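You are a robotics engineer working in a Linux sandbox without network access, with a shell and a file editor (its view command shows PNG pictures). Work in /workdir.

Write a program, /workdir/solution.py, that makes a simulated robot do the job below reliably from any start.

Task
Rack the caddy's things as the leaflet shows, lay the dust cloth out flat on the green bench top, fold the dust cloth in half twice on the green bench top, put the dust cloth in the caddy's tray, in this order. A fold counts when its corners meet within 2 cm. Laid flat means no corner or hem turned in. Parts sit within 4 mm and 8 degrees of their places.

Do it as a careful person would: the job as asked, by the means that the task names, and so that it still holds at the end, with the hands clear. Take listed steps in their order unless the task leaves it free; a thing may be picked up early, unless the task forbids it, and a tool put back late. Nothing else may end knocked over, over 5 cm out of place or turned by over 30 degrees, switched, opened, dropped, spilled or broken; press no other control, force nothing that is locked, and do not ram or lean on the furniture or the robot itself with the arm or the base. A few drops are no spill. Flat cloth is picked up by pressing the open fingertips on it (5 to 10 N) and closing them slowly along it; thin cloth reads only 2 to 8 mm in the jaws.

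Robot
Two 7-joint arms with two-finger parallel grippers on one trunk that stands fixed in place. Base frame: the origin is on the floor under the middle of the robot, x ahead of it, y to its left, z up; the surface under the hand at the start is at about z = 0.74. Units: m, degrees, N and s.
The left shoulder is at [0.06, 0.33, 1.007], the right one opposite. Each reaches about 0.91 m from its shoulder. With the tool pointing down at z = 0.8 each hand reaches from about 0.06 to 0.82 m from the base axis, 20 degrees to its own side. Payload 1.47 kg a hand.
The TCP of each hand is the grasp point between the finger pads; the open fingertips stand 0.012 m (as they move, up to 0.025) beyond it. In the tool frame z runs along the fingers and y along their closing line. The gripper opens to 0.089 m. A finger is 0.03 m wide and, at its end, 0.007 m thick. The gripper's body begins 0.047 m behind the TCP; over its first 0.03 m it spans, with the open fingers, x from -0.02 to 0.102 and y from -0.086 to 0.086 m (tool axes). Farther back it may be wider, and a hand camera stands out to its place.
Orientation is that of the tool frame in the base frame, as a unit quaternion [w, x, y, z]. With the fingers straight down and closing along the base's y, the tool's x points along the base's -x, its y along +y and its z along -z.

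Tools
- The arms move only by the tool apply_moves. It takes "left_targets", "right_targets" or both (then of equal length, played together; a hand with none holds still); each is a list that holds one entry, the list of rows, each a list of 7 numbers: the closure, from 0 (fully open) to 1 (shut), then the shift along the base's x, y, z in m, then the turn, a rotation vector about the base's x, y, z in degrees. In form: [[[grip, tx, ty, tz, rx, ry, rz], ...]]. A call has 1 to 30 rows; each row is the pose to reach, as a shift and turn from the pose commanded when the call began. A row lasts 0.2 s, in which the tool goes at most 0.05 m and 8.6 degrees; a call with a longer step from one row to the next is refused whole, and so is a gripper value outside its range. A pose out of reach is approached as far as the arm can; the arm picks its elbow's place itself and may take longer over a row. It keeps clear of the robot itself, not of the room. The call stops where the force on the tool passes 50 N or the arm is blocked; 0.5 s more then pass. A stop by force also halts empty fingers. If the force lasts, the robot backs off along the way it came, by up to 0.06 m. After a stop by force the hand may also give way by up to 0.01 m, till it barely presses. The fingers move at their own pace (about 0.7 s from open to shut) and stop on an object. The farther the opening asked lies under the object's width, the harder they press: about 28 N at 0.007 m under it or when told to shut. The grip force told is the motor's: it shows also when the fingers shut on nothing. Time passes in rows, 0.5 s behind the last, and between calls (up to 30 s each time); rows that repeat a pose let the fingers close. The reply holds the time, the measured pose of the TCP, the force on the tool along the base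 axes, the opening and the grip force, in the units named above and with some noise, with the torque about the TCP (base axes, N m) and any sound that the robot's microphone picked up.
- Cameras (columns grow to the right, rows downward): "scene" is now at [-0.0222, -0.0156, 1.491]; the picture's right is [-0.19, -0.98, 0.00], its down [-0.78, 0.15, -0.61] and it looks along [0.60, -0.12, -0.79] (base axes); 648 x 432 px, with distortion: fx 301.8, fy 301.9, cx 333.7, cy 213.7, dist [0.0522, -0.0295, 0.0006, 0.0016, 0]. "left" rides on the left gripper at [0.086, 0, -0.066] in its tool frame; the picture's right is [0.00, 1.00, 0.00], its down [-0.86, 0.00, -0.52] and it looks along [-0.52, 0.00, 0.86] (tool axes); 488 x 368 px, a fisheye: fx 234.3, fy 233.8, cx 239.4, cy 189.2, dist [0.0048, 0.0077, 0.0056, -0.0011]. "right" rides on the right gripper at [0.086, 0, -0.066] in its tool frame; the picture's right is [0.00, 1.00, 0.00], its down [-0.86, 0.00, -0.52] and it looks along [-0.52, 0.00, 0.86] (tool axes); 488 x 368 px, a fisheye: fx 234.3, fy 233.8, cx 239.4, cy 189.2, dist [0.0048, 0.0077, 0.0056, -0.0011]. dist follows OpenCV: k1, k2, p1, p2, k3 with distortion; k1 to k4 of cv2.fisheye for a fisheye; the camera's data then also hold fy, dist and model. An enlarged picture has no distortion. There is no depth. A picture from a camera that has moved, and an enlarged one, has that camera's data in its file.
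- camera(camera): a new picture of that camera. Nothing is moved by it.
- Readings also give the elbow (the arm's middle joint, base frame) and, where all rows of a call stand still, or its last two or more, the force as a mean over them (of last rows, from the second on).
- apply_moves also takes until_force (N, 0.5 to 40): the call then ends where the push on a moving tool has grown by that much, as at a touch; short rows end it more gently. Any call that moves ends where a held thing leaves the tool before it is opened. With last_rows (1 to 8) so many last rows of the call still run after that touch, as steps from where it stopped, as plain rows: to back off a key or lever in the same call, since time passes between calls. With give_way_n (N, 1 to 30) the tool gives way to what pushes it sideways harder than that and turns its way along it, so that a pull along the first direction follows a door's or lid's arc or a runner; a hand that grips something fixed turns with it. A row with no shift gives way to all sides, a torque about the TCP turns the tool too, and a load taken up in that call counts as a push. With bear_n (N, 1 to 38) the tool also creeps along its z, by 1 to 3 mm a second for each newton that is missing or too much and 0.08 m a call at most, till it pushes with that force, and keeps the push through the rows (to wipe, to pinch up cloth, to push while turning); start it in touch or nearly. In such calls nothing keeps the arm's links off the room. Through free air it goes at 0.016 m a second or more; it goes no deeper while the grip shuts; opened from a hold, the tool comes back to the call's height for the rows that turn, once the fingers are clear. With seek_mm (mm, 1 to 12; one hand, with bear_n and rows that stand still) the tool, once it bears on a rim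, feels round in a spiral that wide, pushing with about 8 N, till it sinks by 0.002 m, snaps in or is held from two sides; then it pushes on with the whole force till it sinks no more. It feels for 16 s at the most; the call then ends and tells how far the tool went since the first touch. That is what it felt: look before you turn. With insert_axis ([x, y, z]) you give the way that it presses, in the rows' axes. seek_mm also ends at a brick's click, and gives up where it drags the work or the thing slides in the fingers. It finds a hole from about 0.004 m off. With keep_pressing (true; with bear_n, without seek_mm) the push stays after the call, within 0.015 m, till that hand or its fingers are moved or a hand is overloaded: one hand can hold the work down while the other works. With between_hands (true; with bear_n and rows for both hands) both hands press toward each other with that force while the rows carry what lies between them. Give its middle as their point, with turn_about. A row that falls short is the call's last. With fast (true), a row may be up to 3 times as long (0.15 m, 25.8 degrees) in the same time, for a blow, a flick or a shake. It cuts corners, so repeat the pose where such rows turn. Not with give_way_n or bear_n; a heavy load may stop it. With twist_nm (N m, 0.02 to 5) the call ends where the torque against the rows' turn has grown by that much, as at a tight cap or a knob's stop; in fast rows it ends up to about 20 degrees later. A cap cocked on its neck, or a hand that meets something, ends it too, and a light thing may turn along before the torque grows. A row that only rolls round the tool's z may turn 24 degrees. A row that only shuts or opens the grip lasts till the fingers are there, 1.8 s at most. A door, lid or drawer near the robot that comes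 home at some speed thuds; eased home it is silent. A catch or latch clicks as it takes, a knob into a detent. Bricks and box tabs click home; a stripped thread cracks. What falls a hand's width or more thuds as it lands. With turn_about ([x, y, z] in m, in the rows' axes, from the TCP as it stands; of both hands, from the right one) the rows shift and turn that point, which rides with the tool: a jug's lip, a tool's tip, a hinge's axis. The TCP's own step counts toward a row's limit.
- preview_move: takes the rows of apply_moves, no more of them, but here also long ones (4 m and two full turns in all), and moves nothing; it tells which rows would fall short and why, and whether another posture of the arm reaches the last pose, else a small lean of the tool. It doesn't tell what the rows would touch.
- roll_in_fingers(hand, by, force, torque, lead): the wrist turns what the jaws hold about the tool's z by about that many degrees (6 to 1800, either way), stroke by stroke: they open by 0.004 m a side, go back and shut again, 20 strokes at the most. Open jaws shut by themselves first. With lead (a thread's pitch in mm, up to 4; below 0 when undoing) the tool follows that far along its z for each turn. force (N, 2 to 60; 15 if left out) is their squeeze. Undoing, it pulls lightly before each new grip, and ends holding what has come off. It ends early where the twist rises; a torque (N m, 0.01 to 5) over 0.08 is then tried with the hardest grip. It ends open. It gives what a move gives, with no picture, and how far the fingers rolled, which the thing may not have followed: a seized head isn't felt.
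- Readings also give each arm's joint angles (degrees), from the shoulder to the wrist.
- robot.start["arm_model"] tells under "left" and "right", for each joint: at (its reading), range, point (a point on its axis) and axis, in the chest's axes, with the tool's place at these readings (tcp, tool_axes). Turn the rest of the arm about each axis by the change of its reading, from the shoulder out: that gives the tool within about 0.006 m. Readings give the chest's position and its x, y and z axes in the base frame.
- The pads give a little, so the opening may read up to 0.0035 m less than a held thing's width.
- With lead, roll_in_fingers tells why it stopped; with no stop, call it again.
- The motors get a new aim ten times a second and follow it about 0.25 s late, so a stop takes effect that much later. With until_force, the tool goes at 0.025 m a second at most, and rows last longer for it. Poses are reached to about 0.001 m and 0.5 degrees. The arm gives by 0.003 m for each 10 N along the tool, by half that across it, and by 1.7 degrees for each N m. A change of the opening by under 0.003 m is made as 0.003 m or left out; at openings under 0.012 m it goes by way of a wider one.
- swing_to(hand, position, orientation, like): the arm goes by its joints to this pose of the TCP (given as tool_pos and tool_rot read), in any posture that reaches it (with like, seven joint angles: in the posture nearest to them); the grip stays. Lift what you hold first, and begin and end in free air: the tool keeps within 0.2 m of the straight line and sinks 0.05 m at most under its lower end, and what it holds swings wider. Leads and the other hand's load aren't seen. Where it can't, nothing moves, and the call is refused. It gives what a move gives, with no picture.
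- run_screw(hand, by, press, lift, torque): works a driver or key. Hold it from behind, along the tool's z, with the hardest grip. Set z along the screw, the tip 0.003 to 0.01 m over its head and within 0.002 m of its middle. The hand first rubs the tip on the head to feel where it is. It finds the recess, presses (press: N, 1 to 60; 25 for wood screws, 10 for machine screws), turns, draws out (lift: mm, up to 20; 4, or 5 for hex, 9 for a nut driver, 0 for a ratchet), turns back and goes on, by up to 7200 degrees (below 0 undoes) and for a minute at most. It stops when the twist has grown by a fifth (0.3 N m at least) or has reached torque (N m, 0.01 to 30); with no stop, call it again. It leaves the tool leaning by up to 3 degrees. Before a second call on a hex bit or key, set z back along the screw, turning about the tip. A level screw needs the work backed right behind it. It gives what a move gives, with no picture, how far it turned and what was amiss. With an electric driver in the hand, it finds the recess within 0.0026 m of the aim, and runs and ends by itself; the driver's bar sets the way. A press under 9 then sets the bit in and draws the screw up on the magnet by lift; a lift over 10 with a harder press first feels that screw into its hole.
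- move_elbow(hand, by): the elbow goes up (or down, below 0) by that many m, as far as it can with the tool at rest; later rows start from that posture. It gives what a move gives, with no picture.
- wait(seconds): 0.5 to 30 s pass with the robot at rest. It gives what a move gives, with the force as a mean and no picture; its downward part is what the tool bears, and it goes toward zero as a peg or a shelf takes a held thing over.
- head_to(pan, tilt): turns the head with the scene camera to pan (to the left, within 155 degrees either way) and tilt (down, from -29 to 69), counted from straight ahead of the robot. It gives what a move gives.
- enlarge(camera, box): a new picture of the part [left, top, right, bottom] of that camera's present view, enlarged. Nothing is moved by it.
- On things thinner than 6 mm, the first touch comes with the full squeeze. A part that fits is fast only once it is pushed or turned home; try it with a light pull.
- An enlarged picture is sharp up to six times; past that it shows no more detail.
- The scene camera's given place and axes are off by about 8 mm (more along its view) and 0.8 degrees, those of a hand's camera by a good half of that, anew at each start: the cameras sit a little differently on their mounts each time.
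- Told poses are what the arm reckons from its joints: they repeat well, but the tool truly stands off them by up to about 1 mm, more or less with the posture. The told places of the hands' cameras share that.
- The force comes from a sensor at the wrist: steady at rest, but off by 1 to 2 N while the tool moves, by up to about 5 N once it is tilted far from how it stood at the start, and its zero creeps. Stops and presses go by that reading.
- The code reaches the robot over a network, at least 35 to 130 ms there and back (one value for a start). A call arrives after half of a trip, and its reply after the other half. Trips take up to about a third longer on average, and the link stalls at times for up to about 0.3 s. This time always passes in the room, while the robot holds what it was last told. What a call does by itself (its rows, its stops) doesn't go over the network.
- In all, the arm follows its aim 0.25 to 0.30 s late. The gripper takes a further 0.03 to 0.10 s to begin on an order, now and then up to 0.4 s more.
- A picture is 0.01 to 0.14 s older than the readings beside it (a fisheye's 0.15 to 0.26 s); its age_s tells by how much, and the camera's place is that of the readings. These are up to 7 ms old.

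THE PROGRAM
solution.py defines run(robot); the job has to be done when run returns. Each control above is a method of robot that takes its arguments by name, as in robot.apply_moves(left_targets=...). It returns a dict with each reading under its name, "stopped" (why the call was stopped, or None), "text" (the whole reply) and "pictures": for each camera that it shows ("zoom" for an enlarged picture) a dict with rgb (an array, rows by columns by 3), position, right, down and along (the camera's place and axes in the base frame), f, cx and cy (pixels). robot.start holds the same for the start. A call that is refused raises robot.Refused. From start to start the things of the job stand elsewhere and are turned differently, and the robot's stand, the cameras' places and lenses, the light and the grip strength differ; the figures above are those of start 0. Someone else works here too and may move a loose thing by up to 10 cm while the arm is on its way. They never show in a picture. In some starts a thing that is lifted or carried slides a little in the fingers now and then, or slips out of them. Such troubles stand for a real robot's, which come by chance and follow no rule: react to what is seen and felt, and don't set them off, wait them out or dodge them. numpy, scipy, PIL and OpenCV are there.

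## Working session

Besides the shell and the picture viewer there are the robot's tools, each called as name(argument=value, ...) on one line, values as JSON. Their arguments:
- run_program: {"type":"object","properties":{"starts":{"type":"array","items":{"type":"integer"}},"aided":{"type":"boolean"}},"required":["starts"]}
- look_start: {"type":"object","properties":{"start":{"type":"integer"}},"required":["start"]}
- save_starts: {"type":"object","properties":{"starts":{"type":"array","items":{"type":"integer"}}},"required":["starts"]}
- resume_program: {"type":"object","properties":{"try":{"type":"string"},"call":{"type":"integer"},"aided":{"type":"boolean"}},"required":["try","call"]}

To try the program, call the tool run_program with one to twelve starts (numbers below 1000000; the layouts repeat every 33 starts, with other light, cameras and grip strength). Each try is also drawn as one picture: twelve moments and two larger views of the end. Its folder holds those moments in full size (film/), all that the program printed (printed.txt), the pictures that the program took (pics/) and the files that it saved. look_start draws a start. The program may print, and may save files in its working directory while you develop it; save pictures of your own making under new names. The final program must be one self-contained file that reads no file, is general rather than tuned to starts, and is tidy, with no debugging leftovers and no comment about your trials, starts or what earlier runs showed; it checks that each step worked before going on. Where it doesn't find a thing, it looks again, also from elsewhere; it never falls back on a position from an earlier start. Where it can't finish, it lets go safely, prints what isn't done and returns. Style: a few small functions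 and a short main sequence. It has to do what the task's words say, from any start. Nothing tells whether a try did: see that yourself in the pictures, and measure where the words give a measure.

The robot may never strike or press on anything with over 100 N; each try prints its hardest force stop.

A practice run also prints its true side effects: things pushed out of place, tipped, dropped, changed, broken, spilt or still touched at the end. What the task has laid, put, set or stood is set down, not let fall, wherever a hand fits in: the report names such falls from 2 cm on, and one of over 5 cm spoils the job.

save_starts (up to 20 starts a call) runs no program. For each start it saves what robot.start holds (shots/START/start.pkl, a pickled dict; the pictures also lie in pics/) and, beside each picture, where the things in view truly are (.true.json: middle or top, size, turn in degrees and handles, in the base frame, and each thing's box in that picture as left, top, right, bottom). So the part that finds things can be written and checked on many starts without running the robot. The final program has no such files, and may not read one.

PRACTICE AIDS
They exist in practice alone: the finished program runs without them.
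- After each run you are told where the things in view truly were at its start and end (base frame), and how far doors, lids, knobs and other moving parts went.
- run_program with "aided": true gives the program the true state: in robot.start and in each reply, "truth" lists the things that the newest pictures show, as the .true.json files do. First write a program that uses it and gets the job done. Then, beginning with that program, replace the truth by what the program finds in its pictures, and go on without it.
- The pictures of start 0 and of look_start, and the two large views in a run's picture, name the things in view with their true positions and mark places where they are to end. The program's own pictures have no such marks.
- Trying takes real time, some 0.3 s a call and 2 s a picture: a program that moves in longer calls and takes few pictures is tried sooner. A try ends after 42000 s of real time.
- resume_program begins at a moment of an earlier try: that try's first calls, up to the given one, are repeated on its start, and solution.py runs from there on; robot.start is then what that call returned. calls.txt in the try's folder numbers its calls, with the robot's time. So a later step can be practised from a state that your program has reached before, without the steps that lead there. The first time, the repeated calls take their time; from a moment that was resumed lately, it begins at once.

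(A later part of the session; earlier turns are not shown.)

```bash
cd /workdir; cat dev/src/d_rack.py
```

```text
# ------------------------------------------------- sliding the caddy, racking

GRIP_DEPTH = 0.015  # of the fingertips under a thing's top
HOVER_Z = 0.89
HEADROOM = 0.018  # under a carried thing, which may slide down in the fingers
NUDGES = 0.0015 * np.array([(0, 0), (1, 0), (-1, 0), (0, 1), (0, -1),
                            (1, 1), (-1, 1), (-1, -1), (1, -1), (2, 0), (-2, 0)])


def gaps(pose, obstacles, load=None):
    """How far each part of the upright hand, and its load, is beside and over each column."""
    jaw = pose.width / 2
    parts = [(0, 0.015, 0.015, jaw + 0.012), (0.02, 0.015, 0.015, jaw + 0.02), (0.04, 0.02, 0.02, jaw + 0.035),
             (0.071, 0.02, 0.102, 0.086), (0.1, 0.04, 0.11, 0.086)]  # height over the tips, back, front, side
    if load:
        parts.append((GRIP_DEPTH - load.height, load.radius, load.radius, load.width / 2))
    rise, back, front, side = np.array(parts).T[..., None]
    x, y = turned(obstacles[:, :2] - pose.xy, -pose.yaw).T
    beside = np.hypot(x - x.clip(-back, front), y - y.clip(-side, side)) - obstacles[:, 2]
    return beside, pose.z + rise - obstacles[:, 3]


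def clearance(pose, obstacles):
    return np.maximum(*gaps(pose, obstacles)).min()


def clearest(pose, turns, obstacles, like):
    """The pose, turned so that the hand has room and then so that its yaw is near like."""
    poses = [pose.but(yaw=wrap(pose.yaw + turn, bearing("right", pose.xy))) for turn in turns]
    return max((p for p in poses if abs(p.yaw - bearing("right", p.xy)) < 168),
               key=lambda p: min(clearance(p, obstacles), 0.012) - 1e-5 * abs(p.yaw - like))


def riding(pose, frame, goal):
    """Where a pose that rides with the frame is once that has come to the goal."""
    turn = wrap(goal[2] - frame[2])
    x, y = goal[:2] + turned(pose.xy - frame[:2], turn)
    return pose.but(x=x, y=y, yaw=pose.yaw + turn)


def wall_hold(survey, goal):
    """A free hold on the tray's wall from which the caddy follows best to the goal."""
    way = heading(goal[:2] - survey.frame[:2])

    def cost(pose):
        ahead, aside = turned(pose.xy - placed(CADDY_MIDDLE, survey.frame), -way)
        room = min(clearance(pose, survey.obstacles()[len(CADDY_COLUMNS):]), 0.008)
        end = riding(pose, survey.frame, goal)
        out_of_reach = sum(not reaches("right", between(pose, end, part).moved(up=0.06)) for part in (0, 0.3, 1))
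        return abs(aside) - 0.1 * ahead - 20 * room + out_of_reach

    plain = (CADDY_WALLS[:, 1] < 0.09) & (abs(CADDY_WALLS[:, :2]).min(axis=1) < 0.09)  # off the rack and the corners
    return min((Pose(*wall[:2], 0.762, heading(wall[3:]) + turn, width=0.022)
                for wall in edges_at(CADDY_WALLS[plain], survey.frame) for turn in (-90, 90)), key=cost)


def slide_caddy(rig, survey, goal):
    """Slides the caddy till its frame is at the goal; gives the survey made there."""
    for _ in range(5):
        if distance(goal[:2], survey.frame[:2]) < 0.012 and abs(wrap(goal[2] - survey.frame[2])) < 10:
            return survey
        hold = wall_hold(survey, goal)
        rig.move({"right": [in_reach("right", hold.but(z=HOVER_Z + 0.02))]}, rest=1)
        frame = fit_caddy(rig.view("right"), survey.frame)
        if frame is not None and distance(frame[:2], survey.frame[:2]) < 0.004:
            rig.move({"right": [hold.moved(up=0.06), hold.moved(up=0.022)]})
            if not rig.move({"right": hold}, until_force=5):
                rig.grip("right", 0)
                if rig.holds("right", 0.008):
                    rig.move({"right": riding(hold.but(width=0), survey.frame, goal)}, step=0.012, turn=2)
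                    frame = goal
            rig.let_go("right", hold.width, HOVER_Z + 0.02)
        survey = survey_caddy(rig, survey.frame if frame is None else frame, survey.racked)
    raise Failed("the caddy could not be slid to its place")


def racking_spot(survey, edge):
    """The caddy's nearest frame, nearer or to the right, where the upright hand reaches all over it."""
    places = placed([thing.place for thing in THINGS], survey.frame)
    spots = np.vstack([places, *(spot[:2] for spot in survey.loose.values())])

    def cost(shift):
        too_far = distance(spots + shift, SHOULDER["right"][:2]).max() - 0.685
        overhang = edge - shift[0] - min(placed(CADDY_MIDDLE, survey.frame)[0] - 0.08, places[:, 0].min() + 0.02)
        return distance(shift, 0) + 10 * max(too_far, 0) + 20 * max(overhang, 0)

    return survey.frame + (*min(-grid((0.15, 0.15), 0.15, 0.005).reshape(-1, 2), key=cost), 0)


def free_hold(thing, spot, obstacles, like):
    hold = Pose(*spot[:2], spot[3] - GRIP_DEPTH, spot[2], width=thing.width + 0.014)
    return clearest(hold, thing.turns, obstacles, like)


def make_room(rig, thing, hold, obstacles):
    """Draws a hemmed-in tape by its top to a spot nearby where the fingers fit round it."""
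    def merit(shift):
        way = np.linspace(hold.xy, hold.xy + shift, 4)[1:, None]
        overlap = thing.radius - np.min(distance(way, obstacles[:, :2]) - obstacles[:, 2])
        room = clearance(free_hold(thing, (*way[-1, 0], 0, hold.z + GRIP_DEPTH), obstacles, hold.yaw), obstacles)
        return min(room, 0.006) - max(overlap, 0) - 0.03 * distance(shift, 0)

    shift = max((length * unit(angle) for length in (0.015, 0.03, 0.045) for angle in range(0, 360, 20)), key=merit)
    start = clearest(hold.but(width=0.024).moved(up=GRIP_DEPTH), range(0, 360, 10), obstacles, hold.yaw)
    draw(rig, {"right": start.moved(shift)}, {"right": shift})
    rig.move({"right": rig.pose("right").but(z=HOVER_Z)})


def take(rig, thing, survey):
    """Picks the thing up; tells whether that worked."""
    spot = survey.loose[thing]
    top, obstacles = spot[3], survey.obstacles(spot[:2])
    hold = free_hold(thing, spot, obstacles, rig.pose("right").yaw)
    if top < WALL_Z and clearance(hold, obstacles) < 0:
        make_room(rig, thing, hold, obstacles)
        return False
    rig.move({"right": in_reach("right", hold.moved(-CAMERA_OFFSET * unit(hold.yaw)).but(z=HOVER_Z))}, rest=1)
    seen = find_top(rig.view("right"), thing, top, spot[:2], 0.01)
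    if seen is None or distance(seen[:2], spot[:2]) > 0.008:
        return False
    hold = hold.but(x=seen[0], y=seen[1], yaw=hold.yaw if thing.round else wrap(seen[2], hold.yaw, 180))
    rig.move({"right": [hold.but(z=HOVER_Z), hold.but(z=top + 0.012)]})
    if not rig.move({"right": hold}, until_force=5):
        rig.grip("right", thing.width - thing.squeeze)
        if rig.holds("right", thing.width):
            return True
    rig.let_go("right", hold.width, HOVER_Z)
    return False


def carry(rig, thing, end, survey):
    """Carries the held thing to over this pose, on the way that lets it stay lowest."""
    start, obstacles = rig.pose("right").moved(up=0.015), survey.obstacles(survey.loose[thing][:2])

    def lift_at(pose):
        beside, over = gaps(pose, obstacles, thing)
        return np.max(HEADROOM - over, where=beside < 0.006, initial=0)

    def way(via):
        poses = [Pose(*p).but(z=start.z) for p in (*np.linspace(start, via, 9), *np.linspace(via, end, 9)[1:])]
        lifts = np.maximum.accumulate([0, *map(lift_at, poses[1:]), end.z - start.z])
        return [p.moved(up=lift) for k, p in enumerate(poses) for lift in lifts[k:k + 2]]

    def cost(poses):
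        return distance(np.diff(poses, axis=0)[:, :2], 0) @ (np.array(poses)[1:, 2] - start.z + 0.03) ** 3

    vias = [start.but(x=x, y=y, yaw=yaw) for x, y in grid((start.xy + end.xy) / 2, 0.09, 0.0125).reshape(-1, 2)
            for yaw in np.linspace(start.yaw, end.yaw, 3) if reaches("right", Pose(x, y, end.z, yaw))]
    poses = min(map(way, vias), key=cost)
    rig.move({"right": [p for p, q in zip(poses, [None, *poses]) if p != q]}, step=0.025, rest=1)


def insert(rig, thing, seat):
    """Lowers the held thing into its place, feeling round for the hole or pin; tells whether it went in."""
    entry = seat.moved(up=thing.entry - thing.seat)
    rim = entry.z + 0.003
    for nudge in turned(NUDGES, seat.yaw):
        if not rig.holds("right", thing.width):
            return False
        now = rig.pose("right")
        rig.move({"right": [now.moved(up=0.004), entry.moved(nudge).but(z=min(now.z + 0.004, entry.z + HEADROOM))]})
        if not rig.move({"right": entry.moved(nudge, -0.006)}, step=0.002, until_force=3):
            rig.move({"right": seat.moved(nudge, -0.002)}, until_force=6)
        if rig.pose("right").z < min(rim - 0.0085, seat.z + 0.02):
            return True
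        rim = rig.pose("right").z
        if rim > entry.z + 0.005:  # it has slid in the fingers
            break
    return False


def over_place(rig, thing, survey):
    """Carries the held thing to over its place; gives the pose in which it will sit there."""
    for _ in range(3):
        now, place = rig.pose("right"), placed(thing.place, survey.frame)
        seat = Pose(*place, thing.seat + thing.height - GRIP_DEPTH, survey.frame[2], width=thing.width + 0.01)
        seat = clearest(seat, thing.turns, survey.obstacles(place), now.yaw).but(width=now.width)
        carry(rig, thing, seat.moved(up=thing.entry - thing.seat + HEADROOM), survey)
        frame = fit_caddy(rig.view("right"), survey.frame)
        shift = np.zeros(2) if frame is None else placed(thing.place, frame) - place
        if distance(shift, 0) < 0.006:
            break
        survey.follow(frame)
    return seat.moved(0.7 * shift)


def put(rig, thing, survey):
    """Sets the held thing down in its place or, failing that, back where it stood; tells whether it went in."""
    grasp = rig.pose("right")
    seated = insert(rig, thing, over_place(rig, thing, survey))
    if not seated and rig.holds("right", thing.width):
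        back = grasp.moved(survey.loose[thing][:2] - grasp.xy)
        carry(rig, thing, back.moved(up=HEADROOM), survey)
        rig.move({"right": back.moved(up=-0.012)}, step=0.002, until_force=3)
    rig.let_go("right", thing.width + 0.01, HOVER_Z)
    return seated


def rack_things(rig, survey, edge):
    """Racks the things in the leaflet's order; gives the last survey."""
    for _ in range(3 * len(THINGS)):
        survey = slide_caddy(rig, survey, racking_spot(survey, edge))
        thing = next((thing for thing in THINGS if thing not in survey.racked), None)
        if thing is None:
            return survey
        if thing not in survey.loose:
            raise Failed(f"the {thing.name} was not found")
        seated = take(rig, thing, survey) and put(rig, thing, survey)
        survey = survey_caddy(rig, survey.frame, survey.racked + [thing] * seated)
    raise Failed("not all things could be racked")
```

```bash
cd /workdir; cat > /tmp/z.py <<'E'
import sys,cv2,numpy as np,glob
run=sys.argv[1]; T=[]
def crop(f,s):
    im=cv2.imread(f); g=im.astype(float)+1
    m=((g[...,2]/g[...,1]>1.4)&(g[...,2]/g[...,0]>3.0)&(g[...,2]>110)).astype(np.uint8)
    m=cv2.morphologyEx(m,cv2.MORPH_OPEN,np.ones((9,9))); n,l,st,c=cv2.connectedComponentsWithStats(m); k=1+st[1:,4].argmax() if n>1 else 0
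    x,y,w,h=st[k,:4]; r=int(max(w,h)*0.6); p=cv2.getRectSubPix(im,(2*r,2*r),(float(x+w/2),float(y+h/2)))
    p=cv2.resize(p,(260,260),interpolation=cv2.INTER_AREA); cv2.putText(p,f'{s} {f[-12:-9]}',(4,20),0,.6,(255,255,255),2); return p
for d in sorted(glob.glob(f'/workdir/runs/{run}_start*')):
    Z=sorted(glob.glob(d+'/pics/*_zoom.png')); L=sorted(glob.glob(d+'/pics/*_left.png'))
    l=[f for f in L if int(f.split('/')[-1][:3])>50][0].split('/')[-1]
    i=max(k for k,z in enumerate(Z) if z.split('/')[-1]<l)
    T.append(np.vstack([crop(Z[i],d[-3:]),crop(Z[i+1],d[-3:])]))
cv2.imwrite('/tmp/a.png',np.vstack([np.hstack(T[:6]),np.hstack(T[6:])]))
E
python3 /tmp/z.py 063; sed -n '/^def survey_caddy/,/^def /p' solution.py; for d in runs/063_start*; do echo $d $(awk '{printf "%s", substr($4,1,1)}' $d/calls.txt | cut -c1-200); done
```

```text
def survey_caddy(rig, guess, racked=()):
    """Looks at the caddy from one side after another, till all its things are accounted for."""
    surveys = []
    for turn in (0, 180, 90, 270):
        yaw = wrap(guess[2], bearing("right", guess[:2]), 180) + turn
        yaw = bearing("right", guess[:2]) + np.clip(wrap(yaw - bearing("right", guess[:2])), -150, 150)
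        rig.move({"right": overview(guess, yaw)}, rest=1)
        view = rig.view("right")
        frame = fit_caddy(view, guess)
        guess = find_caddy(rig) if frame is None else frame
        if frame is not None:
            surveys.append(Survey(view, frame, racked))
            racked = surveys[-1].racked
            if surveys[-1].seen == len(THINGS):
                break
    if not surveys:
        raise Failed("the caddy was not found")
    return max(surveys, key=lambda survey: (len(survey.racked) + len(survey.loose), survey.seen))


# ------------------------------------------------- sliding the caddy, racking

GRIP_DEPTH = 0.015  # of the fingertips under a thing's top
HOVER_Z = 0.89
HEADROOM = 0.018  # under a carried thing, which may slide down in the fingers
NUDGES = 0.0015 * np.array([(0, 0), (1, 0), (-1, 0), (0, 1), (0, -1),
                            (1, 1), (-1, 1), (-1, -1), (1, -1), (2, 0), (-2, 0)])


def gaps(pose, obstacles, load=None):
runs/063_start709 shscsacacacaccacaaaaaaacacaaaacaaaaaacacaaaacaaaaaacacaaaaacaaaaaacacaaaacaaaaaacacaaaacaaaaaaaacacaaaacaaaaaacacaaaacaaaaaacacaaaacaaaaaaccaacaaaaaaaacaeaecaessaaaaaaaaaaaaaassaaeaaaaaassaaeaaaaaaaaa
runs/063_start710 shscsacacacaccacaaaacaaaaaacacaaaacaaaaaacacaaaaacaaaaaaaaaacacaaaacaaaaaacacaaaacaaaaaacacaaaacaaaaaaaacacaaaacaaaaaaaacacaaaacaaaaaaccacaaaaaaacaeaecaessaaaaaaaaaaaaaassaaeaaaaaassaaeaaaaaassaaeaaaa
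runs/063_start711 shscsacacaacaccacaaaaaaacacaaaacaaaaaacacaaaacaaaaaacacaaaacaaaaaacacaaaacaaaaaaaacacaaaaacaaacacaaaacaaaaaacacaaaacaaaaaacacaaaacaaaaaacacaaaacaaaaaaccacaaaaaaacaeaecaessaaaaaaaaaaaaaassaaeaaaaaassaa
runs/063_start712 shscsacacaacaccacaaaacaaaaaacacaaaacaaaaaacacaaaacaaaaaacacaaaacaaaaaacacaaaacaaaaaacacaaaacaaaaaaaaaacacaaaacaaaaaacacaaaacaaaaaaccaeaeassaaaaassasaecaessaaaaaaaaaaaaaassaaeaaaaaassaaeaaaaaaaaaaaaaca
runs/063_start713 shscsacacaacaaccacaaaaaaacacaaaacaaaaaacacaaaaaaacacaaaacaaaaaacacaaaacaaaaaaacacaaaacaaaaaacacaaaacaaaaaaaacacaaaacaaaaaacacaaaacaaaaaacacaaaacaaaaaaccaeaecaessaaaaaaaaaaaaaassaaeaaaaaassaaeaaaaaaaaa
runs/063_start714 shscsacacacaccacaaaaaaacacaaaacaaaaaacacaaaaacaaaaaacacaaaaacaaaaaaaaaacacaaaacaaaaaacacaaaacaaaaaacacaaaacaaaaaacacaaaaacaaaaaaaaaaaaaacacaaaacaaaaaaccaeaecaessaaaaaaaaaaaaaassaaeaaaaaassaaeaaaaaaaaa
runs/063_start715 shscsacacacaccacaaaaaaacacaaaacaaaaaacacaaaacaaaaaacacaaaaacaaaaaacacaaaacaaaaaacacaaaacaaaaaacacaaaacaaaaaacacaaaacaaaaaacacaaaacaaaaaaccacaaaaaaacaeaecaessaaaaaaaaaaaaaassaaeaaaaaassaaeaaaaaaaaaaaaa
runs/063_start716 shscsacacacaccacaaaaaaacacaaaacaaaaaacacaaaaacaaacacaaaacaaaaaacacaaaacaaaaaacacaaaacaaaaaaaacacaaaacaaaaaacacaaaaacaaacacaaaacaaaaaacacaaaacaaaaaacacaaaacaaaaaaccacaaaaaaacaeaecaessaaaaaaaaaaaaaassaa
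runs/063_start717 shscsacacaacaccacaaaaaaacacaaaacaaaaaacacaaaacaaaaaacacaaaacaaaaaaaacacaaaacaaaaaacacaaaacaaaaaacacaaaacaaaaaacacaaaaacaaaaaacacaaaacaaaaaaccaeaecaessaaaaaaaaaaaaaassaaeaaaaaassaaeaaaaaaaaaaaaacacaacs
runs/063_start718 shscsacacaacaccacaaaaaaacacaaaacaaaaaacacaaaacaaaaaacacaaaaacaaaaaacacaaaacaaaaaacacaaaacaaaaaacacaaaacaaaaaacacaaaacaaaaaacacaaaacaaaaaaccaacaaaaaaaacaeaeassaaaaassasaecaessaaaaaaaaaaaaaassaaeaaaaaas
runs/063_start719 shscsacacaacaccacaaaaaaacacaaaacaaaaaacacaaaacaaaaaacacaaaaacaaaaaacacaaaacaaaaaacacaaaacaaaaaacacaaaacaaaaaacacaaaacaaaaaacacaaaaacaaaaaaaccacaaaaaaacaeaecaessaaaaaaaaaaaaaassaaeaaaaaassaaeaaaaaaaaaa
runs/063_start720 shscsacacaacaccacaaaacaaaaaacacaaaacaaaaaacacaaaacaaaaaaaaaacacaaaacaaaaaacacaaaacaaaaaacacaaaaacaaacacaaaacaaaaaacacaaaacaaaaaacacaaaacaaaaaaccaacaaaaaaaacaeaecaessaaaaaaaaaaaaaassaaeaaaaaassaaeaaaaa
```

View /tmp/a.png

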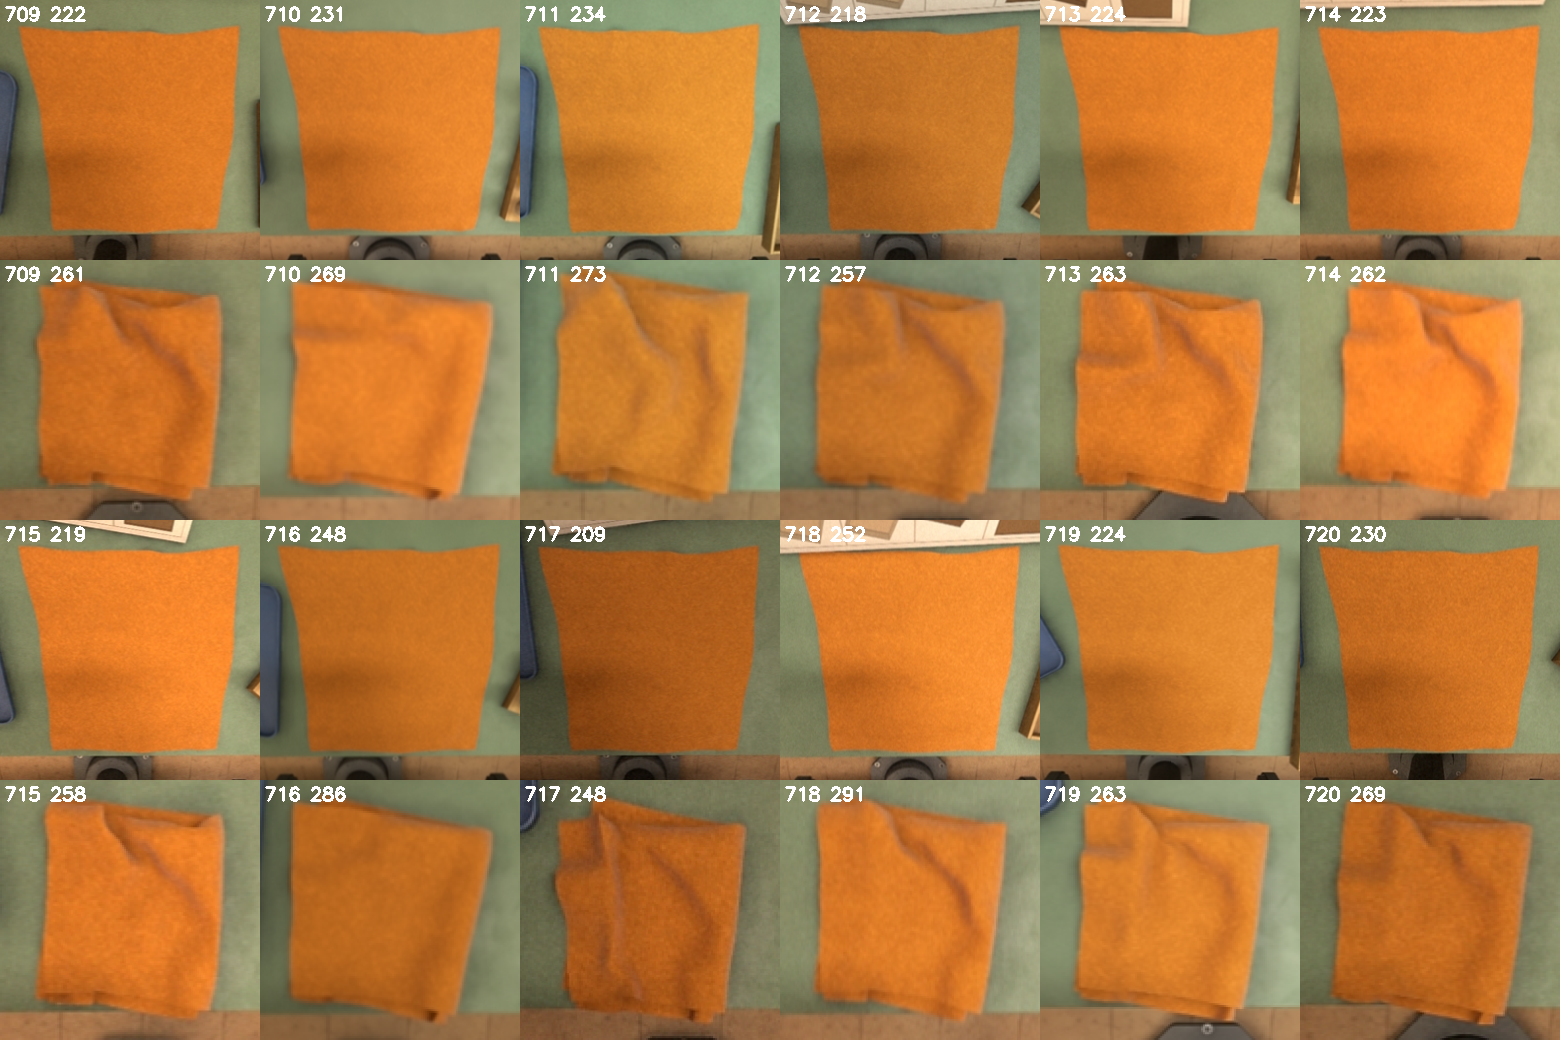

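```bash
cd /workdir; cat > /tmp/s.py <<'E'
import sys,cv2,numpy as np,glob,re
run=sys.argv[1]; R=[]
for d in sorted(glob.glob(f'/workdir/runs/{run}_start*')):
    c=''.join(l.split()[3][0] for l in open(d+'/calls.txt')); end=c.index('e')
    P=[f for f in sorted(glob.glob(d+'/pics/*.png')) if not f.split('/')[-1].startswith('000')]
    idx=[i for i,k in enumerate(c) if k in 'ce']
    if len(P)!=len(idx): print(d,len(P),len(idx))
    for m in re.finditer(r'(?<=cac)(a{4,5}caaac|a{7}c(?=ac))',c[:end]):
        if m.start()<28: continue
        k=idx.index(m.start()-1); print(d[-3:],m.start(),m[0])
        T=[cv2.resize(cv2.imread(f),(366,276)) for f in P[k-1:k+3]]
        cv2.putText(T[0],d[-3:],(4,20),0,.7,(255,255,255),2); R.append(np.hstack(T))
if R: cv2.imwrite('/tmp/a.png',np.vstack(R))
E
python3 /tmp/s.py 063
```

```text
711 85 aaaaacaaac
713 42 aaaaaaac
716 40 aaaaacaaac
716 110 aaaaacaaac
720 91 aaaaacaaac
```

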